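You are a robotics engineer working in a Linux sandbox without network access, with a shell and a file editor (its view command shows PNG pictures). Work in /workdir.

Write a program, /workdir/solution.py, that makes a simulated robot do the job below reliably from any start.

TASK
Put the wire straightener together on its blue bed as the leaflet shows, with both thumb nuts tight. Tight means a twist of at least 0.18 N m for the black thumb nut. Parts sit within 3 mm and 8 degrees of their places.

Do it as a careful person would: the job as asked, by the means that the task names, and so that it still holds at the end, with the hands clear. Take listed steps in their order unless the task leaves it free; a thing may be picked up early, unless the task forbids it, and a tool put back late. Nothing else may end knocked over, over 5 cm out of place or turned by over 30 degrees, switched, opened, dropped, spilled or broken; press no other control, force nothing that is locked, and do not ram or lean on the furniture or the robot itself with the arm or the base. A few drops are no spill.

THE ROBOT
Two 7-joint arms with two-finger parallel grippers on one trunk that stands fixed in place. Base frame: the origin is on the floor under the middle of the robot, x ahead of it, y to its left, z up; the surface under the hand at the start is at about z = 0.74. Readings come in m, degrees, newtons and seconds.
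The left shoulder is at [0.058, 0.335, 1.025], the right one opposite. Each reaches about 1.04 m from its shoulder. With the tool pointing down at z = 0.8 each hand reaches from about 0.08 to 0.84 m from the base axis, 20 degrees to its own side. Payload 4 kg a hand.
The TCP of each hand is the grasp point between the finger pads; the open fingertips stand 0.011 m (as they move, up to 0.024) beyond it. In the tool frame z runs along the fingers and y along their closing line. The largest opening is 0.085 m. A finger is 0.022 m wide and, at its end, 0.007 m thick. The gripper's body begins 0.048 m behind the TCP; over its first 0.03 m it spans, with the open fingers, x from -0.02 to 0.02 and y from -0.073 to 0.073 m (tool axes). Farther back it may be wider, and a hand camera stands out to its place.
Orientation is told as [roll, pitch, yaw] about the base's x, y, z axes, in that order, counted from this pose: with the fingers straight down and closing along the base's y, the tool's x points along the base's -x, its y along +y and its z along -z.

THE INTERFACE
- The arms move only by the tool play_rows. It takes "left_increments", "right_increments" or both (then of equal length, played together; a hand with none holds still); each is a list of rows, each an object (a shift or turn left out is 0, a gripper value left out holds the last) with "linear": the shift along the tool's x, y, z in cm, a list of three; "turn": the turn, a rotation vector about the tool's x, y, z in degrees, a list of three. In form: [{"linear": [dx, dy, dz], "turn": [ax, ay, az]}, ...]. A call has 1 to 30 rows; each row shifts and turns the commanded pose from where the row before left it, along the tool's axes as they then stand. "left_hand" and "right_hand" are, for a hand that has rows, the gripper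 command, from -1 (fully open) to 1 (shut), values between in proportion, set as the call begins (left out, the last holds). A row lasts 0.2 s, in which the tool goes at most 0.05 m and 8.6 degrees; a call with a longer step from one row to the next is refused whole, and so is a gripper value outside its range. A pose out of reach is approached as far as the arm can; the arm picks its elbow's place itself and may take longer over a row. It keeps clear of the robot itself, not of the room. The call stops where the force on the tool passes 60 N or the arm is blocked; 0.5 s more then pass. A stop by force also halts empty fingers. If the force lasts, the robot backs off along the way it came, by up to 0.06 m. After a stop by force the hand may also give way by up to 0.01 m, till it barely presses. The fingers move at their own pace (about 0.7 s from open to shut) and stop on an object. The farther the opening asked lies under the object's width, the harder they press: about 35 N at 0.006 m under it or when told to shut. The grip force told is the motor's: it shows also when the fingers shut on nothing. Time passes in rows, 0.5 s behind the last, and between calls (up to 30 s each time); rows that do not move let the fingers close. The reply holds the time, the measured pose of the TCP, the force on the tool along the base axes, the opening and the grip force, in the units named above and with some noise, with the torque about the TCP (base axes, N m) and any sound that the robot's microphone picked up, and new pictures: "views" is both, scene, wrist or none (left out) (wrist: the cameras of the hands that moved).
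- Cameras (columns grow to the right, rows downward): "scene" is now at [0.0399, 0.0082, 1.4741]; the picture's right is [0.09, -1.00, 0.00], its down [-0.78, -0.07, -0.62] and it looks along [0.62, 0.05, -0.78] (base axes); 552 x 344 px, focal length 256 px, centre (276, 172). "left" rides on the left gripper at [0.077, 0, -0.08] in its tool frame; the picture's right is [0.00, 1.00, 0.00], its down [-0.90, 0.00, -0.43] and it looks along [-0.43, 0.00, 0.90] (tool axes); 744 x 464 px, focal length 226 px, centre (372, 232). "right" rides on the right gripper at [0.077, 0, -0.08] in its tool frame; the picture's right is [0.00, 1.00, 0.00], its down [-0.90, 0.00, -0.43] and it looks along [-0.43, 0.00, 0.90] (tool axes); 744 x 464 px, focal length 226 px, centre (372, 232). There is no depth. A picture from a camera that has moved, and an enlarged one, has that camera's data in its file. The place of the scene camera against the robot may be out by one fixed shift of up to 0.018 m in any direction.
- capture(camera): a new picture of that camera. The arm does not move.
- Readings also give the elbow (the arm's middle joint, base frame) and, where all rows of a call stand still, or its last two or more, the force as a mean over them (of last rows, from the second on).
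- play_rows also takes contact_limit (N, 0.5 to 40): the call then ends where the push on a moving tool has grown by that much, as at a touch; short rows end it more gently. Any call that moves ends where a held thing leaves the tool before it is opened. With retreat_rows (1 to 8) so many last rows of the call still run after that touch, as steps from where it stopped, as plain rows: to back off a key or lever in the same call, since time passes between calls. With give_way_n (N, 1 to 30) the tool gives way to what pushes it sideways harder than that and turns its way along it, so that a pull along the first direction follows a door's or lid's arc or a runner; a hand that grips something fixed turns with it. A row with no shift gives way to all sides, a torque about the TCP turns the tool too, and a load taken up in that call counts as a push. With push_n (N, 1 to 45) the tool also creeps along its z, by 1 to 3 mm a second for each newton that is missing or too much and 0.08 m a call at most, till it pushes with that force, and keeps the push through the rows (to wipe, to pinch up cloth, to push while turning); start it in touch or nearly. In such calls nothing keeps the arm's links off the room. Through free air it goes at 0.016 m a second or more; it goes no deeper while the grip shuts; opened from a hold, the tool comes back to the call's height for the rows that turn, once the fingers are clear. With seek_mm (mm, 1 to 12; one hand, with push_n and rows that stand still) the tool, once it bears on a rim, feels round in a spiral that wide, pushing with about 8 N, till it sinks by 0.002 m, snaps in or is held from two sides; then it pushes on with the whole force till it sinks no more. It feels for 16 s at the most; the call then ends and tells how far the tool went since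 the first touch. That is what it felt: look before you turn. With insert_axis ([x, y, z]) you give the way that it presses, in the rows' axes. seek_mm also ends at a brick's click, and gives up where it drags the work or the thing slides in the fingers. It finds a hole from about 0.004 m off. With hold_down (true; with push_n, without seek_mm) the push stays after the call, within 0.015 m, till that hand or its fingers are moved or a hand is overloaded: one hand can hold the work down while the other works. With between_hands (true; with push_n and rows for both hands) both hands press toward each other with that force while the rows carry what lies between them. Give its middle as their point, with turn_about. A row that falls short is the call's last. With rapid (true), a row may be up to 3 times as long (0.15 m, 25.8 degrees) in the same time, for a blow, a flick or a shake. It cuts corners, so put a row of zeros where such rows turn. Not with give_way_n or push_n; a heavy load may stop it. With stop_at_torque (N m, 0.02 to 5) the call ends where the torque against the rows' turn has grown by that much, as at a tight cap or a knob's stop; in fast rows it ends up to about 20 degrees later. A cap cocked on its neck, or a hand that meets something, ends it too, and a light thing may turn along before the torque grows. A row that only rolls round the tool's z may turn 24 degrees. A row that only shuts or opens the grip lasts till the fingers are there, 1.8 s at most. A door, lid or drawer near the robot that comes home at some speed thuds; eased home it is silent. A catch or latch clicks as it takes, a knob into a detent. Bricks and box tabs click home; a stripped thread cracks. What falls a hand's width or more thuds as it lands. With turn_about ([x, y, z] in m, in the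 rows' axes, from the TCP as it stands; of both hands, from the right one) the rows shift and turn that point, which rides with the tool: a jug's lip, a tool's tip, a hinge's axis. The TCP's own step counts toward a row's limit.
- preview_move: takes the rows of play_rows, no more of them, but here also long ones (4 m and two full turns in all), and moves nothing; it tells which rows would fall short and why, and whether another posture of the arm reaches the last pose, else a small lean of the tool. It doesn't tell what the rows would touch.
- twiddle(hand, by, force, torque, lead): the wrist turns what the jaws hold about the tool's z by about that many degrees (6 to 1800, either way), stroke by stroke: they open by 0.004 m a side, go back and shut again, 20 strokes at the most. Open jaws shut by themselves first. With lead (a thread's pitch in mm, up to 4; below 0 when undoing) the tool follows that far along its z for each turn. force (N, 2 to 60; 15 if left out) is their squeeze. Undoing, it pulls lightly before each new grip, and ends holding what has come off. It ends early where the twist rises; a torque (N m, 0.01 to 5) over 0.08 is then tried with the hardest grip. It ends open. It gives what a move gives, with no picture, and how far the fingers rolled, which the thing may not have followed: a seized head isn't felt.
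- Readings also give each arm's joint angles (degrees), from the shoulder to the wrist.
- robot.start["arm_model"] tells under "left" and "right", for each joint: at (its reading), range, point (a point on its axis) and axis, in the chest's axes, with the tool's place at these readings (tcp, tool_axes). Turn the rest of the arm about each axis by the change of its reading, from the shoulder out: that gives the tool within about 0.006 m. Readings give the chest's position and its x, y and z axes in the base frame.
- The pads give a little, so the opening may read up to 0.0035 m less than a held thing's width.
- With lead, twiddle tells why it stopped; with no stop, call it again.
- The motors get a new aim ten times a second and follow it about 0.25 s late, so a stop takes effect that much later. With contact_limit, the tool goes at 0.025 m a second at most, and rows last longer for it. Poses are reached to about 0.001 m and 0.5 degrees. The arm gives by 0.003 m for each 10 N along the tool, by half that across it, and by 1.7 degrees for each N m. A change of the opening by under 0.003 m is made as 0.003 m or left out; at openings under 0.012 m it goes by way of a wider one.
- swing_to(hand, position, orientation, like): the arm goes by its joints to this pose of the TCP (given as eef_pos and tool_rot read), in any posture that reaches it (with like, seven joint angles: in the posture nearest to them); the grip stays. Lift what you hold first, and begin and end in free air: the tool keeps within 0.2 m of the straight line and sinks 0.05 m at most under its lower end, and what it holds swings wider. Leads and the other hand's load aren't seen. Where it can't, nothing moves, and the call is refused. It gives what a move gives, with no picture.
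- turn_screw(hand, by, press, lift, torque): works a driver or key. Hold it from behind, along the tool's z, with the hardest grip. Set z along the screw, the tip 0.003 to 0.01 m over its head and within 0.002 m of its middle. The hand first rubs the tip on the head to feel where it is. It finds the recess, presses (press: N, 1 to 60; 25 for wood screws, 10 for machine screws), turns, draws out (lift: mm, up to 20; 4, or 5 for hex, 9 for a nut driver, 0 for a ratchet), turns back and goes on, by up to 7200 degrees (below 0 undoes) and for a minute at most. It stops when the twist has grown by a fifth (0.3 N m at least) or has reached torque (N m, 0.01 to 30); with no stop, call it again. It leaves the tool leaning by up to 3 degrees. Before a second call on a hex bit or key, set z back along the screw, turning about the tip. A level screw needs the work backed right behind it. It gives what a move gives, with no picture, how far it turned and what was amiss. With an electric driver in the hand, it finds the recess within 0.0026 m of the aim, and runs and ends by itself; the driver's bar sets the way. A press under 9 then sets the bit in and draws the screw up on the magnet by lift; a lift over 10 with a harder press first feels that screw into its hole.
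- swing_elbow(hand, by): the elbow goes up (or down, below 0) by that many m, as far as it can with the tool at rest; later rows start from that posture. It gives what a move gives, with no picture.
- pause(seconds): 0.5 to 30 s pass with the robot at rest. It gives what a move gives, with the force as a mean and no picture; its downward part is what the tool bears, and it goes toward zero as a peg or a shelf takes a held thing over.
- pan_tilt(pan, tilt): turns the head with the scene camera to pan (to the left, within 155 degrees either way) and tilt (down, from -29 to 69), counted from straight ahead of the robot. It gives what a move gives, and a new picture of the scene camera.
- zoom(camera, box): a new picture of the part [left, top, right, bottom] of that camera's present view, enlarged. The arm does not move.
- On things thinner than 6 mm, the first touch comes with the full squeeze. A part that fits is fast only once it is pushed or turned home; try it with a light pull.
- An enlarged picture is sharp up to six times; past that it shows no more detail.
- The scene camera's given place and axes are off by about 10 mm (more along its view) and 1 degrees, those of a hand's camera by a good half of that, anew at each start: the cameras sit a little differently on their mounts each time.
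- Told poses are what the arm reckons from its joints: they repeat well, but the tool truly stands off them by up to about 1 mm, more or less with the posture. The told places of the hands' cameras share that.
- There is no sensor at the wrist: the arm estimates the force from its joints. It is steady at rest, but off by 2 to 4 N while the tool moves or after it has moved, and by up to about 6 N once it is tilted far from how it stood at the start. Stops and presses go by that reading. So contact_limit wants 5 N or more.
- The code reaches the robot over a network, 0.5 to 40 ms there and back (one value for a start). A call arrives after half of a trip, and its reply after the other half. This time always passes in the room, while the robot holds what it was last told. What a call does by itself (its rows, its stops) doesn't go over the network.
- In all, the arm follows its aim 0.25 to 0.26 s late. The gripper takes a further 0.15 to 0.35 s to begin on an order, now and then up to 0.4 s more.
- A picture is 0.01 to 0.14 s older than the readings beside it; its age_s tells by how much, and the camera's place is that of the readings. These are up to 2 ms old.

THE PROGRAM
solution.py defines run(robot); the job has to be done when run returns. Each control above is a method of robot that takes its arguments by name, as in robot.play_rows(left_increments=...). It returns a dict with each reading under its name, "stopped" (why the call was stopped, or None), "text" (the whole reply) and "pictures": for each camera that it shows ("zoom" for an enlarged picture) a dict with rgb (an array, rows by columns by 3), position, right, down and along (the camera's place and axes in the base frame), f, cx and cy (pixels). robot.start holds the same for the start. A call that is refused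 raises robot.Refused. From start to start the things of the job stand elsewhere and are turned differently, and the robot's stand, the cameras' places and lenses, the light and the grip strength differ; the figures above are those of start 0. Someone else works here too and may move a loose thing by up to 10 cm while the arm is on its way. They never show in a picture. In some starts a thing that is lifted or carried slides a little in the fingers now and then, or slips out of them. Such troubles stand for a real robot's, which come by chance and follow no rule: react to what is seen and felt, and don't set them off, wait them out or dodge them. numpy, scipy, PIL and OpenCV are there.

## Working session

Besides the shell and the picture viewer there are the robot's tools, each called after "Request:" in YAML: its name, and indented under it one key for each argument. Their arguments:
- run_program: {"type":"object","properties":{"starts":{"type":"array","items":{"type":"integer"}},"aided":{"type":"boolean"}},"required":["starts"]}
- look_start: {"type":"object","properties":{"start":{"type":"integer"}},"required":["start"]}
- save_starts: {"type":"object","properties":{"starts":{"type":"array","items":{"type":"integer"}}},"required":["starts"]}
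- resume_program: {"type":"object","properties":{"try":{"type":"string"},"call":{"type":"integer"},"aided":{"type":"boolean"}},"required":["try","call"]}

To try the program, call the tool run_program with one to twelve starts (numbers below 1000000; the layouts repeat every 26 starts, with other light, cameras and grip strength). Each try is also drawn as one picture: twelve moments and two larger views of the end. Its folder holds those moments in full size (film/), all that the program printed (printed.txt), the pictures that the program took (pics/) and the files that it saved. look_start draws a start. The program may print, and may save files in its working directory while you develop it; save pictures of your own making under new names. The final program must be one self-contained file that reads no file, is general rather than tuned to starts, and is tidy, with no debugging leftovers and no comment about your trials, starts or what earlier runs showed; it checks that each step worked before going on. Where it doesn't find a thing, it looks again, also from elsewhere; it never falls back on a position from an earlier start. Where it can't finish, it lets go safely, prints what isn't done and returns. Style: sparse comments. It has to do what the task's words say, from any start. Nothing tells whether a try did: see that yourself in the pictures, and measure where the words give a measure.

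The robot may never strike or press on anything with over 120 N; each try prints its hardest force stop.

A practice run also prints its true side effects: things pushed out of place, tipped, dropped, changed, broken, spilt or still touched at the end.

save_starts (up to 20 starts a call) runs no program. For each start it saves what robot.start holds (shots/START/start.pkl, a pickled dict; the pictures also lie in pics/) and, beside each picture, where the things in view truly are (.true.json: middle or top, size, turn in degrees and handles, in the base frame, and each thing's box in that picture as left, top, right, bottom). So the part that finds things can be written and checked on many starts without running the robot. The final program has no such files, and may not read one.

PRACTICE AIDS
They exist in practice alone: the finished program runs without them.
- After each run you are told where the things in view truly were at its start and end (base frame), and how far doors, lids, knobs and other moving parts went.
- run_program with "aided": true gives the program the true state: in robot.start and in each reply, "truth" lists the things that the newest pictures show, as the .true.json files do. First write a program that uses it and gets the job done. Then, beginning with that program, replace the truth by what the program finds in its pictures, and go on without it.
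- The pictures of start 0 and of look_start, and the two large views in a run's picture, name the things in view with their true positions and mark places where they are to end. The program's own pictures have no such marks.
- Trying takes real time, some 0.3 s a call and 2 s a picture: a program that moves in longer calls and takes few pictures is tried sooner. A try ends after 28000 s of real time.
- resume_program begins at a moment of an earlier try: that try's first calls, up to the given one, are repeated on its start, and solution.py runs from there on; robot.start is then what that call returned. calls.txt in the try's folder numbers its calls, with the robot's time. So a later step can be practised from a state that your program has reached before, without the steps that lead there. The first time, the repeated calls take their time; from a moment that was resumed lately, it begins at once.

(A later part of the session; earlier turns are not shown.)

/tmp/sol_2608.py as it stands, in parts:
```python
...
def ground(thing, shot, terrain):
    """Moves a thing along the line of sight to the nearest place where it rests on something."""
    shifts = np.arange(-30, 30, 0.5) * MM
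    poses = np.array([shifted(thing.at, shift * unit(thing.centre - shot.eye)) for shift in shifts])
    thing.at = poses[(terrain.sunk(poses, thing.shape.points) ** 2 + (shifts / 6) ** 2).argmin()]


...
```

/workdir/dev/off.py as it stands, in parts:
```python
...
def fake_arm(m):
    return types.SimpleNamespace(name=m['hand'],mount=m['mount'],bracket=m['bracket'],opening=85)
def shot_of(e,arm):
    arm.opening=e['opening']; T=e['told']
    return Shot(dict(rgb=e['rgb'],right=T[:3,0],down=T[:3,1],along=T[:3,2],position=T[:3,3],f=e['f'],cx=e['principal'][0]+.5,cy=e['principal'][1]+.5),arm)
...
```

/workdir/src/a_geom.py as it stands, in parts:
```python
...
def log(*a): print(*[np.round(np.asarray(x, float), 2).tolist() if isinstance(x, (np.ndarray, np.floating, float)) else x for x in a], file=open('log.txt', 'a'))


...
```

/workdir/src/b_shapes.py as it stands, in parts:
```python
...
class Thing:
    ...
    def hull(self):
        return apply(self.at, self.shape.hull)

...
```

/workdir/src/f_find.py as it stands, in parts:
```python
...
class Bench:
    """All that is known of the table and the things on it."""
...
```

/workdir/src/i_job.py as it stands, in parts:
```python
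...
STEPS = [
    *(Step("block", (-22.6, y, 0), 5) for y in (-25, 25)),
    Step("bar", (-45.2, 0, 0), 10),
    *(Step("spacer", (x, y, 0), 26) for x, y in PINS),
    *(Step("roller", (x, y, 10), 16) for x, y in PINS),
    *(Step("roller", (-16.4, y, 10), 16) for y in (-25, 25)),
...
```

```bash
cd /workdir; cat > dev/lg.sh <<'EOF'
#!/bin/bash
grep -vE "^  (dump|bed|shift|in hand|short|shut)|^refit|  spot " $1/log.txt | cut -c1-${2:-130}
EOF
chmod +x dev/lg.sh; dev/lg.sh runs/023_start1 | head -220
```

```text
cal right 6 [706.02, 60.63, 774.79]
cal left 6 [704.62, 59.91, 775.11]
survey 200.1 []
block (-22.6, -25, 0) t 200.1 at [609.0, 93.0, 770.0] left cost 0.83 True lean 0.0 0.0
  FAKE DROP route [-21.87, -25.3, 60.75]
  LOST [683.1, 34.5, 867.1]
  study 2 [678.0, 34.0, 782.0] block 0.71 block 0.48 0.02
block (-22.6, -25, 0) t 260.9 at [679.0, 34.0, 788.0] left cost 1.14 True lean 0.0 0.0
  MISSED [0.57, 0.35, 0.18] None
  study 2 [681.0, 34.0, 782.0] block 0.69 block 0.32 0.04
block (-22.6, -25, 0) t 324.4 at [679.0, 34.0, 788.0] left cost 1.16 True lean 0.0 0.0
  LOST at seat
  seated block 0.43 0.0 [-0.15, -0.11, 0.02] [0.21, 0.17, 0.44]
  seated block 0.43 0.0 [0.2, -0.03, -0.01] [0.07, 0.15, -2.01]
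  seated block 0.37 0.0 [0.03, -0.07, -0.03] [-0.4, 0.48, -0.06]
  study 2 [682.0, 36.0, 782.0] block 0.44 block 0.43 0.0
  study 3 [682.0, 36.0, 782.0] block 0.34 block 0.33 0.01
  REVIEW []
block (-22.6, -25, 0) t 394.3 at [683.0, 36.0, 787.0] left cost 2.08 True lean 0.0 0.0
  SLID? 0.84 0.87
  NO ROOM True 0.0
  down [0.01, -0.11, 0.56] None
block (-22.6, -25, 0) t 438.3 at [459.0, -1.0, 752.0] left cost 1.9 True lean 0.0 0.0
  seated block 0.87 0.72 [0.38, -0.45, 0.15] [-0.03, -0.82, 0.03]
block (-22.6, 25, 0) t 457.5 at [628.0, 324.0, 770.0] left cost 0.83 True lean 0.0 0.0
  FAKE DROP anywhere [-33.52, 54.16, 32.17]
  LOST [670.5, 113.7, 838.5]
  study 2 [668.0, 124.0, 782.0] block 0.74 block 0.75 0.02
block (-22.6, 25, 0) t 491.8 at [670.0, 125.0, 787.0] left cost 1.05 True lean 0.0 0.0
  seated block 0.91 0.69 [0.33, -0.37, 0.18] [0.01, -0.76, 0.27]
bar (-45.2, 0, 0) t 525.0 at [699.0, -132.0, 770.0] right cost 0.65 True lean 10.0 9.0
  FAKE DROP route [-20.6, -114.41, 60.49]
  LOST [684.4, -57.7, 871.5]
bar (-45.2, 0, 0) t 560.0 at [675.0, -76.0, 778.0] right cost 18.18 False lean 0.0 0.0
  study 2 [677.0, -54.0, 782.0] bar 0.27 bar 0.44 90.95
  study 3 [677.0, -54.0, 782.0] bar 0.22 bar 0.46 89.83
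bar (-45.2, 0, 0) t 612.7 at [677.0, -68.0, 777.0] right cost 19.01 False lean 17.0 0.0
  down [0.26, 0.49, 0.81] None
bar (-45.2, 0, 0) t 642.3 at [446.0, 5.0, 742.0] left cost 11.3 True lean 59.0 30.0
  seated bar 0.87 1.0 [0.5, 0.31, -0.14] [0.05, -1.62, 0.32]
spacer (17, -50, 0) t 678.8 at [857.0, -20.0, 762.0] right cost 4.2 True lean 30.0 30.0
  FAKE DROP route [17.63, -51.18, 60.47]
  LOST [719.3, 7.8, 864.5]
  blank [808.0, -158.0, 782.0]
  study 2 [719.0, 12.0, 782.0] spacer 0.58 spacer 0.58 0.0
spacer (17, -50, 0) t 731.2 at [722.0, 10.0, 780.0] left cost 1.6 True lean 10.0 10.0
  seated spacer 0.91 1.0 [0.21, -0.1, -0.07] [0.02, 0.44, 0.0]
spacer (17, 0, 0) t 768.5 at [731.0, 451.0, 762.0] left cost 1.42 True lean 0.0 0.0
  FAKE DROP anywhere [9.94, 30.99, 53.15]
  LOST [709.7, 90.8, 853.5]
  study 2 [713.0, 90.0, 782.0] spacer 0.46 spacer 0.5 7.01
  study 3 [713.0, 90.0, 782.0] spacer 0.49 spacer 0.5 0.04
spacer (17, 0, 0) t 826.7 at [713.0, 90.0, 780.0] left cost 11.76 True lean 0.0 0.0
  seated spacer 0.9 1.0 [-0.12, -0.43, -0.04] [0.05, 0.5, -0.0]
spacer (17, 50, 0) t 867.2 at [771.0, 452.0, 762.0] left cost 1.49 True lean 0.0 0.0
  FAKE DROP route [19.94, 69.74, 60.01]
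  LOST [718.5, 123.0, 861.8]
spacer (17, 50, 0) t 900.6 at [870.0, 73.0, 747.0] left cost inf True lean 179.0 90.0
  JOSTLE
  study 2 [875.0, 59.0, 747.0] spacer 0.66 spacer 0.73 90.31
spacer (17, 50, 0) t 941.8 at [858.0, 75.0, 764.0] left cost 18.7 False lean 30.0 30.0
  down [0.47, -0.68, 0.13] None
spacer (17, 50, 0) t 976.0 at [460.0, -1.0, 747.0] left cost 10.73 True lean 60.0 30.0
  seated spacer 0.86 1.0 [0.12, -0.21, -0.2] [0.46, -0.26, -0.0]
roller (17, -50, 10) t 1013.6 at [798.0, 222.0, 764.0] left cost 0.9 True lean 10.0 10.0
  FAKE DROP anywhere [1.58, -49.69, 53.15]
  LOST [702.0, 8.9, 856.1]
  study 2 [677.0, 3.0, 782.0] roller 0.58 roller 0.64 178.62
roller (17, -50, 10) t 1060.6 at [677.0, 3.0, 781.0] left cost 1.37 True lean 8.0 10.0
  seated roller 0.87 1.0 [0.01, -0.47, 0.11] [0.06, 0.2, 0.0]
roller (17, 0, 10) t 1101.0 at [713.0, 310.0, 764.0] left cost 0.85 True lean 0.0 0.0
  FAKE DROP hover [16.49, -0.63, 32.78]
  LOST at seat
  seated roller 0.22 0.0 [0.11, 0.01, -0.01] [0.01, 0.07, -0.0]
  seated roller 0.26 0.0 [-0.16, 0.33, -0.02] [-0.16, -0.03, -0.0]
  seated roller 0.23 0.0 [-0.34, -0.14, 0.06] [-0.16, 0.3, 0.0]
  study 2 [735.0, 46.0, 782.0] roller 0.5 roller 0.46 90.01
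  study 3 [735.0, 46.0, 782.0] roller 0.53 roller 0.5 90.03
  seated block 0.85 0.59 [0.11, 0.66, -0.19] [0.8, -1.03, -0.05]
  seated block 0.84 0.63 [0.22, -0.14, -0.09] [0.63, -0.57, 0.27]
  seated bar 0.9 1.0 [-0.03, 0.28, -0.05] [-0.1, -0.71, 0.22]
  seated spacer 0.85 1.0 [-0.25, 0.31, -0.1] [-0.01, -0.35, 0.0]
  seated spacer 0.87 1.0 [0.0, -0.35, -0.08] [-0.19, -0.03, -0.0]
  seated roller 0.76 1.0 [0.0, -0.43, -0.1] [-0.07, -0.29, 0.0]
  REVIEW []
roller (17, 0, 10) t 1216.0 at [730.0, 46.0, 790.0] left cost 6.05 True lean 59.0 30.0
  seated roller 0.79 1.0 [0.3, 0.06, 0.24] [-0.22, -0.11, -0.01]
roller (17, 50, 10) t 1254.7 at [659.0, 464.0, 764.0] left cost 0.27 True lean 0.0 0.0
  FAKE DROP hover [17.97, 50.29, 33.12]
  LOST at seat
  seated roller 0.75 1.0 [-0.16, -0.12, 0.01] [0.38, -0.18, 0.0]
roller (-16.4, -25, 10) t 1291.6 at [678.0, 231.0, 764.0] left cost 0.22 True lean 0.0 0.0
  FAKE DROP anywhere [-54.65, -88.74, 54.04]
  LOST [650.0, -29.1, 853.7]
roller (-16.4, -25, 10) t 1323.6 at [650.0, -29.0, 782.0] left cost 0.2 True lean 0.0 0.0
  SLID? 0.55 0.9
  seated roller 0.87 1.0 [-0.47, -0.83, 0.25] [-0.07, 0.38, -0.07]
roller (-16.4, 25, 10) t 1362.7 at [740.0, 379.0, 764.0] left cost 1.0 True lean 0.0 0.0
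  FAKE DROP route [-4.87, 80.79, 61.08]
  LOST [697.7, 140.5, 861.4]
  study 2 [697.0, 140.0, 782.0] roller 0.57 roller 0.6 0.06
roller (-16.4, 25, 10) t 1401.5 at [697.0, 140.0, 782.0] left cost 7.97 True lean 0.0 0.0
  seated roller 0.86 1.0 [0.09, -0.69, 0.22] [0.1, 0.43, -0.0]
guide (0, -110, 0) t 1450.0 at [630.0, -286.0, 772.0] right cost 0.25 True lean 0.0 0.0
  FAKE DROP hover [3.97, -111.65, 15.88]
  still held
  SLID? 0.36 0.63
  BLOCKED
  BLOCKED
  BLOCKED
  down [-0.06, -0.45, 4.45] stopped in row 7 (right hand):
  seated bar 0.9 1.0 [-0.1, 0.51, -0.05] [0.23, -0.79, 0.43]
  seated roller 0.84 1.0 [0.04, -0.42, -0.16] [-0.01, -0.28, 0.04]
  seated roller 0.83 1.0 [0.43, -0.17, -0.21] [0.0, -0.09, -0.04]
  seated roller 0.75 1.0 [-0.14, -0.03, -0.05] [0.28, -0.1, 0.0]
  seated roller 0.75 1.0 [-0.36, -0.66, -0.3] [0.51, -0.27, -0.03]
  seated roller 0.76 1.0 [0.13, -0.64, -0.16] [0.11, -0.22, 0.0]
  REVIEW []
guide (0, -110, 0) t 1522.7 at [557.0, -102.0, 772.0] right cost 0.32 True lean 0.0 0.0
  SEEK [-1.95, -1.19, -0.97] [-1.0, 0.6, 1.8] ght hand): it sank and bears again, or i
  seated guide 0.87 0.0 [0.52, -0.32, 0.23] [-0.38, -1.43, 0.49]
  seated guide 0.91 0.58 [-0.15, -0.87, 0.39] [1.0, -0.13, -0.05]
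guide (0, 110, 0) t 1556.4 at [458.0, 0.0, 754.0] left cost 0.06 True lean 0.0 0.0
  FAKE DROP route [-66.78, 63.54, 60.1]
  LOST [638.8, 123.9, 871.1]
guide (0, 110, 0) t 1595.2 at [480.0, 169.0, 745.0] right cost 8.43 False lean 51.0 39.0
  down [0.36, -0.27, 0.35] None
guide (0, 110, 0) t 1652.1 at [460.0, -1.0, 754.0] left cost 0.06 True lean 0.0 0.0
  seated guide 0.84 0.53 [0.41, 0.6, 0.36] [1.17, 0.01, -0.36]
  seated bar 0.92 1.0 [-0.05, 0.27, -0.04] [0.05, -0.59, 0.27]
  seated roller 0.73 1.0 [0.1, -0.4, -0.22] [0.04, -0.41, 0.01]
  seated roller 0.78 1.0 [0.39, -0.25, -0.17] [-0.21, -0.17, 0.0]
  seated roller 0.72 1.0 [-0.01, -0.12, -0.17] [0.01, -0.22, -0.01]
  seated roller 0.71 1.0 [-0.49, -0.76, -0.24] [0.16, -0.06, -0.1]
  seated roller 0.73 1.0 [0.1, -0.6, -0.17] [0.34, -0.28, 0.02]
  seated guide 0.88 0.56 [-0.31, -0.09, 0.05] [1.2, -0.34, 0.94]
  seated guide 0.86 0.34 [0.11, -0.2, 0.16] [1.48, 0.02, -0.47]
  REVIEW []
plate (0, 0, 26.5) t 1715.4 at [800.0, -230.0, 773.0] right cost 4.35 True lean 12.0 12.0
  FAKE DROP anywhere [-32.66, -9.4, 68.22]
  LOST [670.9, 49.3, 865.9]
  study 2 [657.0, 96.0, 782.0] None 0.0 None 0.0 None
  blank [742.0, 34.0, 782.0]
  study 2 [738.0, 98.0, 782.0] None 0.0 None 0.0 None
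  study 2 [736.0, -5.0, 782.0] None 0.0 None 0.0 None
  blank [740.0, 155.0, 782.0]
  study 2 [637.0, 29.0, 764.0] plate 0.01 plate 0.01 16.45
  blank [653.0, 125.0, 764.0]
  study 2 [653.0, 29.0, 764.0] None 0.0 None 0.0 None
  blank [687.0, -145.0, 764.0]
  study 2 [747.0, 170.0, 782.0] None 0.0 None 0.0 None
  study 2 [742.0, 174.0, 782.0] None 0.0 None 0.0 None
  blank [653.0, 80.0, 764.0]
  blank [670.0, 167.0, 782.0]
  study 2 [782.0, -177.0, 764.0] None 0.0 None 0.0 None
  study 2 [739.0, -32.0, 782.0] None 0.0 None 0.0 None
  blank [756.0, -281.0, 764.0]
  study 2 [799.0, -286.0, 764.0] None 0.0 None 0.0 None
  blank [731.0, -208.0, 764.0]
  blank [714.0, 130.0, 782.0]
  study 2 [795.0, -175.0, 764.0] None 0.0 None 0.0 None
  blank [771.0, -176.0, 764.0]
  blank [889.0, -161.0, 747.0]
  study 2 [652.0, -513.0, 747.0] None 0.0 None 0.0 None
  study 2 [614.0, -457.0, 747.0] None 0.0 None 0.0 None
  study 2 [678.0, -531.0, 747.0] None 0.0 None 0.0 None
  study 2 [656.0, 8.0, 767.0] None 0.0 None 0.0 None
  study 2 [701.0, 13.0, 782.0] plate 0.13 plate 0.12 0.0
  study 3 [701.0, 13.0, 782.0] plate 0.11 plate 0.11 0.02
  blank [544.0, 20.0, 747.0]
  study 2 [668.0, -51.0, 782.0] None 0.0 None 0.0 None
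  blank [539.0, -109.0, 747.0]
  blank [544.0, 54.0, 747.0]
  blank [709.0, 45.0, 782.0]
  blank [587.0, -380.0, 747.0]
  blank [701.0, -382.0, 747.0]
  blank [709.0, 499.0, 747.0]
  blank [836.0, -380.0, 747.0]
  blank [773.0, 499.0, 747.0]
  blank [628.0, -380.0, 747.0]
  blank [678.0, -393.0, 747.0]
  blank [553.0, -380.0, 747.0]
  blank [546.0, -236.0, 747.0]
  blank [588.0, 498.0, 747.0]
  blank [606.0, 497.0, 747.0]
  blank [568.0, 497.0, 747.0]
  blank [649.0, -415.0, 747.0]
  blank [795.0, -380.0, 747.0]
  blank [605.0, -390.0, 747.0]
  blank [724.0, -391.0, 747.0]
  study 2 [667.0, -457.0, 747.0] None 0.0 None 0.0 None
  study 2 [690.0, -450.0, 747.0] None 0.0 None 0.0 None
  study 2 [679.0, -537.0, 747.0] None 0.0 None 0.0 None
  study 2 [652.0, -504.0, 747.0] None 0.0 None 0.0 None
  study 2 [725.0, -529.0, 747.0] None 0.0 None 0.0 None
  blank [702.0, -535.0, 747.0]
  blank [562.0, -549.0, 747.0]
  blank [587.0, 662.0, 747.0]
  study 2 [648.0, -562.0, 747.0] None 0.0 None 0.0 None
  study 2 [751.0, 676.0, 747.0] None 0.0 None 0.0 None
  study 2 [556.0, 674.0, 747.0] None 0.0 None 0.0 None
  blank [657.0, 713.0, 747.0]
  blank [775.0, 724.0, 747.0]
  blank [850.0, 714.0, 747.0]
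  blank [778.0, 743.0, 747.0]
  blank [669.0, -57.0, 782.0]
  study 2 [739.0, 39.0, 782.0] None 0.0 None 0.0 None
  study 2 [801.0, -175.0, 764.0] None 0.0 None 0.0 None
  study 2 [806.0, -286.0, 764.0] None 0.0 None 0.0 None
  study 2 [816.0, -177.0, 764.0] None 0.0 None 0.0 None
  study 2 [812.0, -178.0, 764.0] None 0.0 None 0.0 None
  study 2 [870.0, -174.0, 747.0] None 0.0 None 0.0 None
  study 2 [764.0, -286.0, 764.0] None 0.0 None 0.0 None
  study 2 [663.0, -542.0, 747.0] None 0.0 None 0.0 None
  study 2 [656.0, 78.0, 778.0] None 0.0 None 0.0 None
  study 2 [653.0, 59.0, 764.0] None 0.0 None 0.0 None
  study 2 [739.0, 118.0, 782.0] None 0.0 None 0.0 None
  study 2 [702.0, 19.0, 782.0] plate 0.25 plate 0.18 0.01
  study 3 [702.0, 19.0, 782.0] plate 0.22 plate 0.15 0.02
  study 2 [681.0, -36.0, 782.0] plate 0.04 plate 0.05 6.6
```

```bash
cd /workdir && ls -l --time-style=full-iso solution.py runs/023_start*/{log.txt,solution.py} | cut -c30-; ls -l --time-style=full-iso runs/023_start1/d0{01,50}* | cut -c30-;  ls runs/023_start1/pics | wc -l; ls runs/023_start1/*.pk | wc -l; du -sh runs/023*; dev/lg.sh runs/023_start2 | grep -v "seated .* 0\.[6-9]" | head -130
```

```text
6 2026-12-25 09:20:08.207136879 +0000 runs/023_start1/log.txt
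9 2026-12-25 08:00:37.583038118 +0000 runs/023_start1/solution.py
8 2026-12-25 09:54:43.427136879 +0000 runs/023_start2/log.txt
9 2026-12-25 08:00:37.124446379 +0000 runs/023_start2/solution.py
9 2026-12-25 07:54:09.843136879 +0000 solution.py
600 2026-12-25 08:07:59.575136879 +0000 runs/023_start1/d001_spots.pk
436 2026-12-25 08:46:18.911346910 +0000 runs/023_start1/d050_spots.pk
1206
325
693M	runs/023_start1
833M	runs/023_start2
cal right 6 [604.61, 59.4, 775.55]
cal left 6 [605.29, 59.77, 774.71]
survey 227.7 []
block (-22.6, -25, 0) t 227.7 at [548.0, 251.0, 770.0] left cost 0.84 True lean 0.0 0.0
  FAKE DROP route [-22.23, -24.21, 60.77]
  LOST [582.7, 34.5, 867.9]
  study 2 [579.0, 33.0, 782.0] block 0.58 block 0.42 0.01
block (-22.6, -25, 0) t 285.5 at [579.0, 34.0, 788.0] left cost 1.06 True lean 0.0 0.0
block (-22.6, 25, 0) t 332.8 at [527.0, 354.0, 770.0] left cost 1.85 True lean 0.0 0.0
  FAKE DROP anywhere [-48.12, 35.83, 32.31]
  LOST [557.4, 95.2, 838.6]
  study 2 [542.0, 98.0, 764.0] block 0.53 block 0.58 0.75
block (-22.6, 25, 0) t 369.3 at [556.0, 93.0, 793.0] left cost 0.86 True lean 0.0 0.0
bar (-45.2, 0, 0) t 406.9 at [715.0, -75.0, 770.0] right cost 0.18 True lean 0.0 0.0
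  FAKE DROP route [-17.32, -24.37, 61.8]
  LOST [587.7, 35.8, 869.6]
  blank [599.0, 159.0, 782.0]
  blank [642.0, -10.0, 782.0]
  study 2 [605.0, 27.0, 782.0] bar 0.39 bar 0.84 62.15
bar (-45.2, 0, 0) t 453.5 at [604.0, 27.0, 785.0] right cost 20.27 False lean 11.0 50.0
bar (-45.2, 0, 0) t 476.0 at [604.0, 27.0, 784.0] right cost 27.09 False lean 7.0 20.0
  down [-0.04, 0.38, 2.31] stopped in row 6 (right hand):
bar (-45.2, 0, 0) t 505.5 at [352.0, -1.0, 742.0] right cost 14.55 False lean 39.0 50.0
  down [0.31, -0.09, -0.1] None
bar (-45.2, 0, 0) t 530.9 at [351.0, 135.0, 752.0] right cost 0.67 True lean 0.0 0.0
  SEEK [0.33, -1.8, 12.26] [-4.3, -2.0, 9.8] None
  BLOCKED
  GO right None [0.33, -0.3, -4.24] 0.71 [30.9, 57.0, -17.4, 57.5, 16.6, 68.0, 42.9]
  BLOCKED
  BLOCKED
  down [-0.48, 0.03, 4.89] stopped in row 6 (right hand):
  seated block 0.42 0.05 [0.42, -0.26, -0.07] [-0.03, 0.44, 0.46]
  REVIEW []
bar (-45.2, 0, 0) t 610.1 at [352.0, -2.0, 752.0] left cost 0.32 True lean 0.0 0.0
  GO left None [0.04, -0.08, -2.74] 0.42 [24.7, 40.2, -36.4, 103.6, 31.5, 47.0, 12.9]
  SEEK [1.58, -2.9, 11.68] [-2.6, -0.7, 6.7] None
  BLOCKED
  GO left None [-0.02, -0.2, -3.22] 0.83 [10.9, 51.4, -33.7, 77.3, 30.6, 59.6, 39.6]
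  BLOCKED
  BLOCKED
  down [0.08, -0.45, 4.26] stopped in row 6 (left hand): 
  seated block 0.51 0.03 [0.35, -0.02, 0.09] [1.14, 0.37, -0.01]
  seated block 0.52 0.02 [0.36, -0.3, 0.01] [-0.23, -0.4, 0.54]
  seated block 0.45 0.02 [-0.04, -0.21, 0.2] [-1.21, 0.37, -0.45]
  REVIEW []
bar (-45.2, 0, 0) t 692.0 at [352.0, 1.0, 752.0] left cost 0.76 True lean 0.0 0.0
  SEEK [0.25, -2.9, 10.42] [-0.8, 3.0, 8.0] None
  BLOCKED
  GO left None [-0.95, 0.7, -4.08] 1.23 [11.6, 51.8, -32.2, 77.3, 29.5, 58.9, 39.9]
  SEEK [1.55, -0.47, 11.5] [-7.3, 3.8, 11.0] None
  BLOCKED
  GO left None [2.45, -2.37, -3.9] 0.34 [12.5, 51.5, -30.5, 77.2, 28.3, 57.8, 41.6]
  NO ROOM True 0.0
  down [-0.26, 0.34, 3.33] stopped in row 7 (left hand): 
bar (-45.2, 0, 0) t 773.7 at [352.0, 1.0, 752.0] right cost 1.01 True lean 0.0 0.0
  GO right None [-2.13, 0.82, 1.56] 0.24 [31.1, 37.5, -26.3, 104.4, 23.0, 43.4, 20.3]
  SEEK [0.98, -2.41, 10.57] [-4.2, 3.1, 7.4] None
  BLOCKED
  GO right None [2.98, -4.01, -4.63] 0.29 [28.0, 58.4, -23.4, 58.0, 21.9, 67.8, 39.8]
  SEEK [0.88, -4.1, 11.95] [-0.7, 1.9, 7.8] None
  BLOCKED
  GO right None [-0.82, -2.1, -5.15] 0.8 [28.3, 58.1, -22.5, 58.7, 20.6, 66.9, 39.7]
  NO ROOM True 0.0
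  down [0.63, 0.27, 4.38] stopped in row 7 (right hand):
bar (-45.2, 0, 0) t 855.2 at [353.0, -1.0, 752.0] left cost 0.69 True lean 0.0 0.0
  BLOCKED
  BLOCKED
  BLOCKED
  down [-0.04, 0.76, 4.58] stopped in row 6 (left hand): 
  seated block 0.48 0.0 [0.38, -0.45, -0.05] [-0.89, -0.05, -0.07]
  seated block 0.49 0.0 [-0.04, -0.18, 0.09] [-0.24, -0.26, -0.02]
  seated block 0.42 0.0 [-0.23, -0.12, 0.18] [-1.11, 0.34, -0.42]
  REVIEW ['block']
  study 2 [577.0, 33.0, 782.0] block 0.53 block 0.49 0.01
block (-22.6, -25, 0) t 934.3 at [578.0, 33.0, 788.0] left cost 1.21 True lean 0.0 0.0
  GO left None [-1.42, -0.9, 1.47] 0.49 [34.3, 49.0, 10.3, 66.5, -8.8, 65.3, -23.2]
bar (-45.2, 0, 0) t 975.8 at [351.0, 2.0, 752.0] right cost 1.03 True lean 0.0 0.0
  SEEK [-1.03, -0.12, 0.05] [-0.9, -0.4, 2.8] ght hand): it sank and bears again, or i
spacer (17, -50, 0) t 1013.9 at [702.0, 234.0, 762.0] left cost 0.64 True lean 0.0 0.0
  FAKE DROP route [28.92, -14.72, 61.12]
  LOST [635.5, 44.5, 862.7]
  study 2 [635.0, 43.0, 782.0] spacer 0.59 spacer 0.6 0.0
spacer (17, -50, 0) t 1063.7 at [635.0, 43.0, 779.0] left cost 0.64 True lean 0.0 0.0
spacer (17, 0, 0) t 1098.8 at [647.0, 284.0, 762.0] left cost 0.69 True lean 0.0 0.0
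  FAKE DROP anywhere [17.14, -102.45, 52.4]
  LOST [622.6, -41.5, 854.9]
spacer (17, 0, 0) t 1137.7 at [725.0, -5.0, 765.0] left cost 15.2 False lean 15.0 0.0
  down [0.29, 0.59, 0.63] None
spacer (17, 0, 0) t 1182.4 at [500.0, -27.0, 765.0] left cost 8.72 True lean 60.0 29.0
spacer (17, 50, 0) t 1217.4 at [687.0, 432.0, 762.0] left cost 1.0 True lean 0.0 0.0
  FAKE DROP route [16.93, 50.59, 61.31]
  LOST [615.5, 104.3, 863.0]
  blank [604.0, -57.0, 782.0]
  blank [556.0, 171.0, 782.0]
  blank [615.0, 104.0, 797.0]
  study 2 [626.0, 109.0, 782.0] spacer 0.5 spacer 0.51 0.01
  study 3 [626.0, 109.0, 782.0] spacer 0.47 spacer 0.46 0.01
spacer (17, 50, 0) t 1287.1 at [622.0, 109.0, 779.0] left cost 1.0 True lean 0.0 0.0
roller (17, -50, 10) t 1325.6 at [708.0, 172.0, 764.0] left cost 0.2 True lean 0.0 0.0
  FAKE DROP route [17.18, -50.63, 32.78]
  LOST [622.6, 10.1, 833.7]
  blank [668.0, -173.0, 764.0]
  study 2 [639.0, -48.0, 782.0] roller 0.05 roller 0.07 72.15
  study 2 [600.0, -64.0, 764.0] roller 0.09 roller 0.12 115.48
  study 2 [620.0, 0.0, 782.0] roller 0.64 roller 0.64 0.01
roller (17, -50, 10) t 1461.6 at [622.0, 9.0, 791.0] left cost 0.1 True lean 0.0 0.0
roller (17, 0, 10) t 1512.0 at [758.0, 360.0, 764.0] left cost 0.23 True lean 0.0 0.0
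  FAKE DROP route [16.48, -0.34, 32.52]
  LOST [621.7, 59.7, 833.2]
  blank [604.0, -57.0, 782.0]
  blank [638.0, -47.0, 782.0]
  study 2 [629.0, 58.0, 782.0] roller 0.55 roller 0.49 0.01
roller (17, 0, 10) t 1566.2 at [622.0, 59.0, 791.0] left cost 0.12 True lean 0.0 0.0
roller (17, 50, 10) t 1612.4 at [694.0, 480.0, 764.0] left cost 0.21 True lean 0.0 0.0
  FAKE DROP hover [16.2, 51.32, 32.81]
  LOST at seat
  seated roller 0.14 0.0 [0.31, 0.28, 0.02] [0.06, 0.28, -0.0]
  seated roller 0.26 0.0 [-0.23, -0.03, 0.05] [-0.14, 0.0, 0.0]
  seated roller 0.33 0.0 [0.03, 0.17, 0.02] [0.47, 0.07, 0.0]
  study 2 [593.0, 114.0, 782.0] roller 0.48 roller 0.5 90.01
  study 3 [593.0, 114.0, 782.0] roller 0.46 roller 0.46 89.98
  REVIEW []
roller (17, 50, 10) t 1744.6 at [594.0, 111.0, 791.0] left cost 6.16 True lean 60.0 30.0
roller (-16.4, -25, 10) t 1783.2 at [600.0, 344.0, 764.0] left cost 0.23 True lean 0.0 0.0
  FAKE DROP hover [-14.9, -24.03, 33.54]
  LOST at seat
  seated roller 0.27 0.0 [-0.24, 0.39, 0.04] [0.37, -0.2, 0.01]
  seated roller 0.3 0.0 [-0.34, -0.04, -0.02] [0.24, -0.03, 0.0]
  seated roller 0.3 0.0 [-0.13, 0.33, 0.07] [1.03, 0.19, 0.0]
  blank [633.0, -44.0, 782.0]
```

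```bash
cd /workdir && cat > dev/dump.py <<'EOF'
from off import *
KIND={'slide block':'block','white wire guide':'guide','brass spacer':'spacer','grooved roller':'roller','red setting bar':'bar','yellow keeper plate':'plate','black thumb nut':'nut'}
def mk(d):
    t=Thing(d[0],d[1],tumbled=d[2]); t.certainty=d[3]; return t
def load(f,cls=None):
    d=pickle.load(open(f,'rb'))
    B=Bench(); B.bed=Thing('bed',d['bed']); B.board=Thing('board',d['board']); B.ground[:]=B.board.hull[:,2].min()
    B.loose=[mk(t) for t in d['loose']]; B.seats={STEPS[i]:mk(t) for i,t in d['seats']}
    shots=[]
    for e in d.get('shots',()):
        s=shot_of(e,fake_arm(e)); s.truth=e['truth']; shots.append(s)
    return B,shots,d
EOF
grep -n "dump\|FAKE" runs/023_start1/log.txt | grep -A8 "FAKE" | tail -12; grep -n -A12 "FAKE DROP hover \[3.97" runs/023_start1/log.txt | cut -c1-150; grep -n -B1 -A6 "MISSED" runs/023_start1/log.txt | cut -c1-150
```

```text
324:  FAKE DROP hover [3.97, -111.65, 15.88]
371:  FAKE DROP route [-66.78, 63.54, 60.1]
373:  dump 40 spots
412:  FAKE DROP anywhere [-32.66, -9.4, 68.22]
414:  dump 41 spots
416:  dump 42 spots
417:  dump 43 study
419:  dump 44 spots
421:  dump 45 spots
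422:  dump 46 study
424:  dump 47 spots
425:  dump 48 study
324:  FAKE DROP hover [3.97, -111.65, 15.88]
325-  still held
326-  SLID? 0.36 0.63
327-  in hand 0.63 [0.7, 0.81, 2.13] [-2.93, -4.95, 1.57]
328-  bed 0.82 [0.95, 0.07, -0.03]
329-  short [0.06, -0.84, 12.36] [-2.2, -0.2, 1.7] gap 3.5 ght hand): the force on the tool changed
330-  BLOCKED
331-  in hand 0.62 [0.43, 0.22, 0.66] [0.31, 5.03, -0.39]
332-  bed 0.88 [1.48, 0.12, 0.01]
333-  short [1.18, -0.57, 12.48] [-0.5, -0.4, 3.2] gap 3.5 ght hand): the force on the tool changed
334-  BLOCKED
335-  in hand 0.66 [-0.54, 0.0, 0.88] [1.67, 0.36, 1.24]
336-  bed 0.86 [1.38, 0.28, 0.0]
34-  shut [0.57, 0.35, 0.18] 8.1 20 [-1.7, 1.6, 4.0] 43.5
35:  MISSED [0.57, 0.35, 0.18] None
36-  dump 4 spots
37-  dump 5 study
38-  study 2 [681.0, 34.0, 782.0] block 0.69 block 0.32 0.04
39-block (-22.6, -25, 0) t 324.4 at [679.0, 34.0, 788.0] left cost 1.16 True lean 0.0 0.0
40-refit block 0.75 1.3
41-  shift [-0.15, -0.25, 0.05] 0.07 gap 6.0
```

```bash
cd /workdir && ./build.sh && wc -l src/*.py solution.py && cat build.sh dropbuild.sh && cat src/a_geom.py src/b_shapes.py
```

```text
   184 src/a_geom.py
   164 src/b_shapes.py
   244 src/c_vision.py
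    64 src/d_terrain.py
   190 src/e_arm.py
   277 src/f_find.py
   149 src/g_plan.py
   216 src/h_scout.py
   405 src/i_job.py
  1893 solution.py
  3786 total
#!/bin/bash
cd /workdir; cat src/[a-y]_*.py "$@" > solution.py; python3 -c "import ast;ast.parse(open('solution.py').read())"
#!/bin/bash
cd /workdir; sed "s/@SEED@/$1/; s/@DROPS@/$2/" dev/t_drop.py > /tmp/t_drop.py; ./build.sh /tmp/t_drop.py
"""Assembles the wire straightener on its blue bed, step by step as the leaflet shows.

Poses are 4x4 matrices in metres; the shapes of the parts are written in millimetres.
"""
import collections
import contextlib
import copy
import functools
import itertools

import cv2
import numpy as np
from scipy.optimize import least_squares
from scipy.spatial.transform import Rotation

MM = 1e-3
DEG = np.pi / 180
EX, EY, EZ = np.eye(3)
HANDS = ("left", "right")
def log(*a): print(*[np.round(np.asarray(x, float), 2).tolist() if isinstance(x, (np.ndarray, np.floating, float)) else x for x in a], file=open('log.txt', 'a'))


# ---------------------------------------------------------------- geometry

def rot(vector):
    return cv2.Rodrigues(np.asarray(vector, float))[0]


def rotvec(matrix):
    return Rotation.from_matrix(matrix[:3, :3]).as_rotvec()


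def pose(position=(0, 0, 0), rotation=None):
    out = np.eye(4)
    out[:3, 3] = position
    if rotation is not None:
        out[:3, :3] = rotation
    return out


def inv(a):
    return pose(-a[:3, :3].T @ a[:3, 3], a[:3, :3].T)


def apply(a, points):
    return np.asarray(points, float) @ a[:3, :3].T + a[:3, 3]


def shifted(a, offset):
    return pose(a[:3, 3] + offset, a[:3, :3])


def nudged(a, twist):
    """Shifts a pose by twist[:3] and turns it by twist[3:] about its own origin."""
    return pose(a[:3, 3] + twist[:3], rot(twist[3:6]) @ a[:3, :3])


def about(a, point, rotation):
    """Turns a pose about a point."""
    return pose(point + rotation @ (a[:3, 3] - point), rotation @ a[:3, :3])


def unit(v):
    return v / (np.linalg.norm(v, axis=-1, keepdims=True) + 1e-12)


def angle(a, b):
    return np.arccos(np.clip((unit(a) * unit(b)).sum(-1), -1, 1))


def turn_between(a, b):
    return np.arccos(np.clip(((a[..., :3, :3] * b[..., :3, :3]).sum((-1, -2)) - 1) / 2, -1, 1))


def align(a, b):
    """The least rotation that takes direction a to direction b."""
    axis = np.cross(a, b)
    if np.linalg.norm(axis) < 1e-6:
        axis = np.cross(a, EX if abs(unit(a)[0]) < 0.9 else EY)
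    return rot(unit(axis) * angle(a, b))


def wrap(a):
    return (a + np.pi) % (2 * np.pi) - np.pi


# ---------------------------------------------------------------- shapes

class Shape:
    """A solid of boxes and upright cylinders, with the edges that a camera can see on it."""

    def __init__(self, spacing=1.5):
        self.spacing = spacing
        self.boxes = np.zeros((0, 6))
        self.cylinders = np.zeros((0, 5))
        self.barrels = np.zeros((0, 4))
        self.points = np.zeros((0, 3))
        self.tangents = np.zeros((0, 3))
        self.pieces = []

    def hull(self):
        return np.vstack(self.pieces)

    def middle(self):
        return (self.hull.min(0) + self.hull.max(0)) / 2

    def radius(self):
        return np.linalg.norm(self.hull - self.middle, axis=1).max()

    def _steps(self, length, least=2):
        n = max(least, int(round(length / self.spacing)))
        return (np.arange(n) + 0.5) / n

    def _edge(self, points, tangents):
        self.points = np.vstack([self.points, points * MM])
        self.tangents = np.vstack([self.tangents, np.broadcast_to(tangents, points.shape)])

    def line(self, a, b):
        a, b = np.array(a, float), np.array(b, float)
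        self._edge(a + np.outer(0.04 + 0.92 * self._steps(np.linalg.norm(b - a)), b - a), unit(b - a))

    def ring(self, centre, radius, u=EX, v=EY):
        t = 2 * np.pi * self._steps(2 * np.pi * radius, 16)[:, None]
        self._edge(centre + radius * (np.cos(t) * u + np.sin(t) * v), np.cos(t) * v - np.sin(t) * u)

    def box(self, a, b, edges=True, round_off=0.0):
        low, high = np.minimum(a, b) + round_off, np.maximum(a, b) - round_off
        self.boxes = np.vstack([self.boxes, np.r_[low + high, high - low] * MM / 2])
        corners = np.array(list(itertools.product(*zip(low, high))), float)
        self.pieces.append(corners * MM)
        for p, q in itertools.combinations(corners, 2):
            if edges and np.count_nonzero(p - q) == 1:
                self.line(p, q)

    def cylinder(self, x, y, radius, bottom, top, sides=True):
        self.cylinders = np.vstack([self.cylinders, np.array([x, y, radius, bottom, top]) * MM])
        t = np.arange(48) * np.pi / 12
        self.pieces.append(np.c_[x + radius * np.cos(t), y + radius * np.sin(t), np.repeat([bottom, top], 24)] * MM)
        if sides:
            z = bottom + (top - bottom) * self._steps(top - bottom)
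            self.barrels = np.vstack([self.barrels, np.c_[x + 0 * z, y + 0 * z, z, radius + 0 * z] * MM])

    def hides(self, points, eye, grow):
        """Which lines of sight from the points to the eye pass through the solid, grown by a margin."""
        p, d = points[:, None], (eye - points)[:, None] + 1e-12
        half = self.boxes[:, 3:] + grow
        a, b = (self.boxes[:, :3] - half - p) / d, (self.boxes[:, :3] + half - p) / d
        hidden = (np.maximum(np.minimum(a, b).max(2), 0) < np.minimum(np.maximum(a, b).min(2), 1)).any(1)
        c = self.cylinders
        if len(c):
            off, flat = p[..., :2] - c[:, :2], d[..., :2]
            square = (flat ** 2).sum(2)
            mid = -(off * flat).sum(2) / square
            span = np.sqrt(np.maximum(mid ** 2 - ((off ** 2).sum(2) - (c[:, 2] + grow) ** 2) / square, 0))
            a, b = (c[:, 3] - grow - p[..., 2]) / d[..., 2], (c[:, 4] + grow - p[..., 2]) / d[..., 2]
            enter = np.maximum(np.maximum(mid - span, np.minimum(a, b)), 0)
            hidden |= (enter < np.minimum(np.minimum(mid + span, np.maximum(a, b)), 1)).any(1)
        return hidden

    def edges(self, eye):
        """Points on all edges and on the outlines of the cylinders as seen from the eye, with their tangents."""
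        b = self.barrels
        toward = eye[:2] - b[:, :2]
        lean = np.arccos(np.minimum(b[:, 3] / (np.linalg.norm(toward, axis=1) + 1e-9), 1))
        t = np.arctan2(toward[:, 1], toward[:, 0])
        sides = [b[:, :3] + b[:, 3:] * np.c_[np.cos(a), np.sin(a), 0 * a] for a in (t - lean, t + lean)]
        return np.vstack([self.points] + sides), np.vstack([self.tangents, np.tile(EZ, (2 * len(b), 1))])

    def shows(self, points, tangents, eye):
        return ~self.hides(points, eye, -0.06 * MM) & (np.abs((unit(eye - points) * tangents).sum(1)) < 0.95)

    def distance(self, points):
        p, c = points[:, None], self.cylinders
        round_gap = np.stack([np.linalg.norm(p[..., :2] - c[:, :2], axis=2) - c[:, 2],
                              np.maximum(c[:, 3] - p[..., 2], p[..., 2] - c[:, 4])], 2)
        best = np.full(len(points), np.inf)
        for gap in (np.abs(p - self.boxes[:, :3]) - self.boxes[:, 3:], round_gap):
            if gap.size:
                signed = np.linalg.norm(np.maximum(gap, 0), axis=2) + np.minimum(gap.max(2), 0)
                best = np.minimum(best, signed.min(1))
        return best


def add_pin(shape, x, y, radius, bottom, top, chamfer):
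    shape.cylinder(x, y, radius, bottom, top - chamfer)
    shape.cylinder(x, y, radius - chamfer, top - chamfer, top, sides=False)
    for z, r in ((top, radius - chamfer), (top - chamfer, radius), (bottom, radius)):
        shape.ring((x, y, z), r)


def add_wall(shape, a, b, outward, thickness, height, chamfer):
    a, b, outward = (np.r_[v, 0.0] for v in (a, b, outward))
    shape.box(a, b + outward * thickness + EZ * (height - chamfer), edges=False)
    shape.box(a + outward * chamfer, b + outward * thickness + EZ * height, edges=False)
    for out, z in ((0, 0), (0, height - chamfer), (chamfer, height), (thickness, height), (thickness, 0)):
        shape.line(a + outward * out + EZ * z, b + outward * out + EZ * z)


def add_bush(shape, radius, bottom, top, bore, ends=(-1, 1), chamfer=0.6):
    """A chamfered disc on the z axis, with the mouth of its bore at the given ends."""
    shape.cylinder(0, 0, radius, bottom + chamfer, top - chamfer)
    shape.cylinder(0, 0, radius - chamfer, bottom, top, sides=False)
    for end, z in ((-1, bottom), (1, top)):
        shape.ring((0, 0, z - end * chamfer), radius)
        if end in ends:
            shape.ring((0, 0, z), radius - chamfer)
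            shape.ring((0, 0, z - 0.05 * end * chamfer), bore)


BOARD_SIZE, BED_SIZE = np.array([320, 880, 18]), np.array([112, 250, 17.5])
PINS = [(17, -50), (17, 0), (17, 50)]
POSTS = [(-17, -81), (17, 81)]
POST_TOP, STUD_TOP = 26.5, 42.5


def pins_shape():
    s = Shape(3)
    for x, y in PINS:
        add_pin(s, x, y, 3.97, 0, 26.1, 1.2)
    for x, y in POSTS:
        s.cylinder(x, y, 6.97, 0, POST_TOP)
        s.cylinder(x, y, 3, POST_TOP, STUD_TOP - 1)
        for z, r in ((0, 6.97), (POST_TOP, 6.97), (STUD_TOP, 2)):
            s.ring((x, y, z), r)
    return s


def bed_shape():
    """The bed's frame lies in the middle of its top face; x points from the bar's slot to the fixed pins."""
    s = pins_shape()
    s.box(BED_SIZE * (-0.5, -0.5, -1), BED_SIZE * (0.5, 0.5, 0), round_off=0.35)
    for side, j in itertools.product((-1, 1), repeat=2):
        add_wall(s, (-41.3, 25 * side + 10.45 * j), (-4.7, 25 * side + 10.45 * j), (0, j), 3.1, 5, 1)
        add_wall(s, (-10.3, 110 * side + 6.35 * j), (10.3, 110 * side + 6.35 * j), (0, j), 3.1, 9, 1.2)
        add_wall(s, (10.3 * j, 110 * side - 6.35), (10.3 * j, 110 * side + 6.35), (j, 0), 3.1, 9, 1.2)
    for side in (-1, 1):
        add_wall(s, (-4.7, 25 * side - 10.45), (-4.7, 25 * side + 10.45), (1, 0), 3.1, 5, 1)
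        add_wall(s, (-49.2, 40.45 * side), (-37.6, 40.45 * side), (0, side), 4.05, 6, 1)
    add_wall(s, (-49.2, -40.45), (-49.2, 40.45), (-1, 0), 4.05, 6, 1)
    return s


def part_shapes():
    """Each part's frame lies in the middle of its underside, with z up as it is fitted."""
    s = {name: Shape(1.2) for name in ("block", "spacer", "roller", "guide", "nut")}
    s.update(bar=Shape(2.5), plate=Shape(4))
    s["block"].box((-18, -10, 0), (18, 10, 10), round_off=0.22)
    add_pin(s["block"], 6.2, 0, 3.97, 9.8, 26, 1.2)
    s["bar"].box((-3.5, -40, 0), (3.5, 40, 26), round_off=0.12)
    add_bush(s["spacer"], 7.97, 0, 10, 4.55)
    add_bush(s["roller"], 15.95, 0, 5, 4.55, ends=(-1,))
    add_bush(s["roller"], 15.95, 9, 14, 4.55, ends=(1,))
    s["roller"].cylinder(0, 0, 13.5, 5, 9, sides=False)
    s["guide"].box((-10, -6, 0), (10, 6, 30), round_off=0.22)
    add_bush(s["nut"], 12.96, 3.6, 16, 3.6, ends=(1,))
    add_bush(s["nut"], 8, 0, 4.2, 3.5, ends=(-1,))
    s["plate"].box((-27.95, -93.9, 0), (27.95, 93.9, 6))
    for side in (-1, 1):
        s["guide"].ring((0, 5.78 * side, 17), 1.9, EX, EZ)
    for (x, y), z in itertools.product(POSTS, (0, 6)):
        s["plate"].ring((x, y, z), 3.65)
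    return s


def finger_tip(opening):
    """How far the fingertips stand beyond the TCP (mm) at an opening (mm)."""
    return np.sqrt(57.15 ** 2 - (opening / 2 - 4.9) ** 2) - 32.5


def gripper_shape(opening):
    """The first four boxes are the fingers; the last two hold the camera."""
    s, half, tip = Shape(), opening / 2, finger_tip(opening)
    for x, y0, y1, z0, z1 in ((11, half, half + 7.2, tip - 37.5, tip),
                              (7.5, half + 7, half + 12.3, tip - 38, tip - 4.5),
                              (19.5, half, half + 14, tip - 52, tip - 37),
                              (14, half + 14, half + 31, tip - 56, tip - 42),
                              (19.5, max(half - 17, 0), min(half + 42, 74), -55, tip - 52)):
        for side in (-1, 1):
            s.box((-x, side * y0, z0), (x, side * y1, z1), edges=False)
    for low, high in (((-20, -74, -100), (20, 74, -48)), ((-60, -21, -124), (-20, 21, -83)),
                      ((-39, -39, -200), (39, 39, -98)), ((36, -14, -126), (96, 14, -84)),
                      ((30, -49, -175), (74, 49, -132))):
        s.box(low, high, edges=False)
    return s


def skin(boxes, spacing):
    points = []
    for box in boxes:
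        steps = [np.linspace(-1, 1, int(np.ceil(2 * half / (spacing * MM))) + 1) for half in box[3:]]
        grid = np.stack(np.meshgrid(*steps), -1).reshape(-1, 3)
        points.append(box[:3] + box[3:] * grid[np.abs(grid).max(1) == 1])
    return np.vstack(points)


@functools.cache
def gripper_skin(opening):
    """Points all over the fingers, and over the rest of the gripper."""
    boxes = gripper_shape(opening).boxes
    return skin(boxes[:4], 5), skin(boxes[4:], 16)


def slab(size):
    """A box whose frame lies in the middle of its top face."""
    s = Shape(8)
    s.box(np.multiply(size, (-0.5, -0.5, -1)), np.multiply(size, (0.5, 0.5, 0)))
    return s


SHAPES = dict(part_shapes(), bed=bed_shape(), pins=pins_shape(), heap=slab(BED_SIZE), board=slab(BOARD_SIZE),
              support=slab((80, 13, 12)))
ROUND = ("spacer", "roller", "nut")
FLIPPABLE = ("spacer", "roller", "bar")


@functools.cache
def symmetries(kind):
    """The poses, in a part's own frame, that leave it as it is."""
    turns = range(0, 360, 15 if kind in ROUND else 360 if kind == "block" else 180)
    flips = (0, 180) if kind in FLIPPABLE else (0,)
    return np.array([about(pose(), SHAPES[kind].middle, rot(EZ * turn * DEG) @ rot(EY * flip * DEG))
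                     for flip in flips for turn in turns])


class Thing:
    def __init__(self, kind, at, shape=None, tumbled=False):
        self.kind, self.at, self.shape = kind, at, shape or SHAPES[kind]
        self.tumbled, self.certainty = tumbled, 0.0

    @property
    def centre(self):
        return apply(self.at, self.shape.middle)

    @property
    def hull(self):
        return apply(self.at, self.shape.hull)

    def hides(self, points, eye, grow=0.5 * MM):
        rays = unit(points - eye)
        off = self.centre - eye
        near = off @ off - (rays @ off) ** 2 < (self.shape.radius + 2 * grow) ** 2
        if near.any():
            back = inv(self.at)
            near[near] = self.shape.hides(apply(back, points[near]), apply(back, eye), grow)
        return near
```

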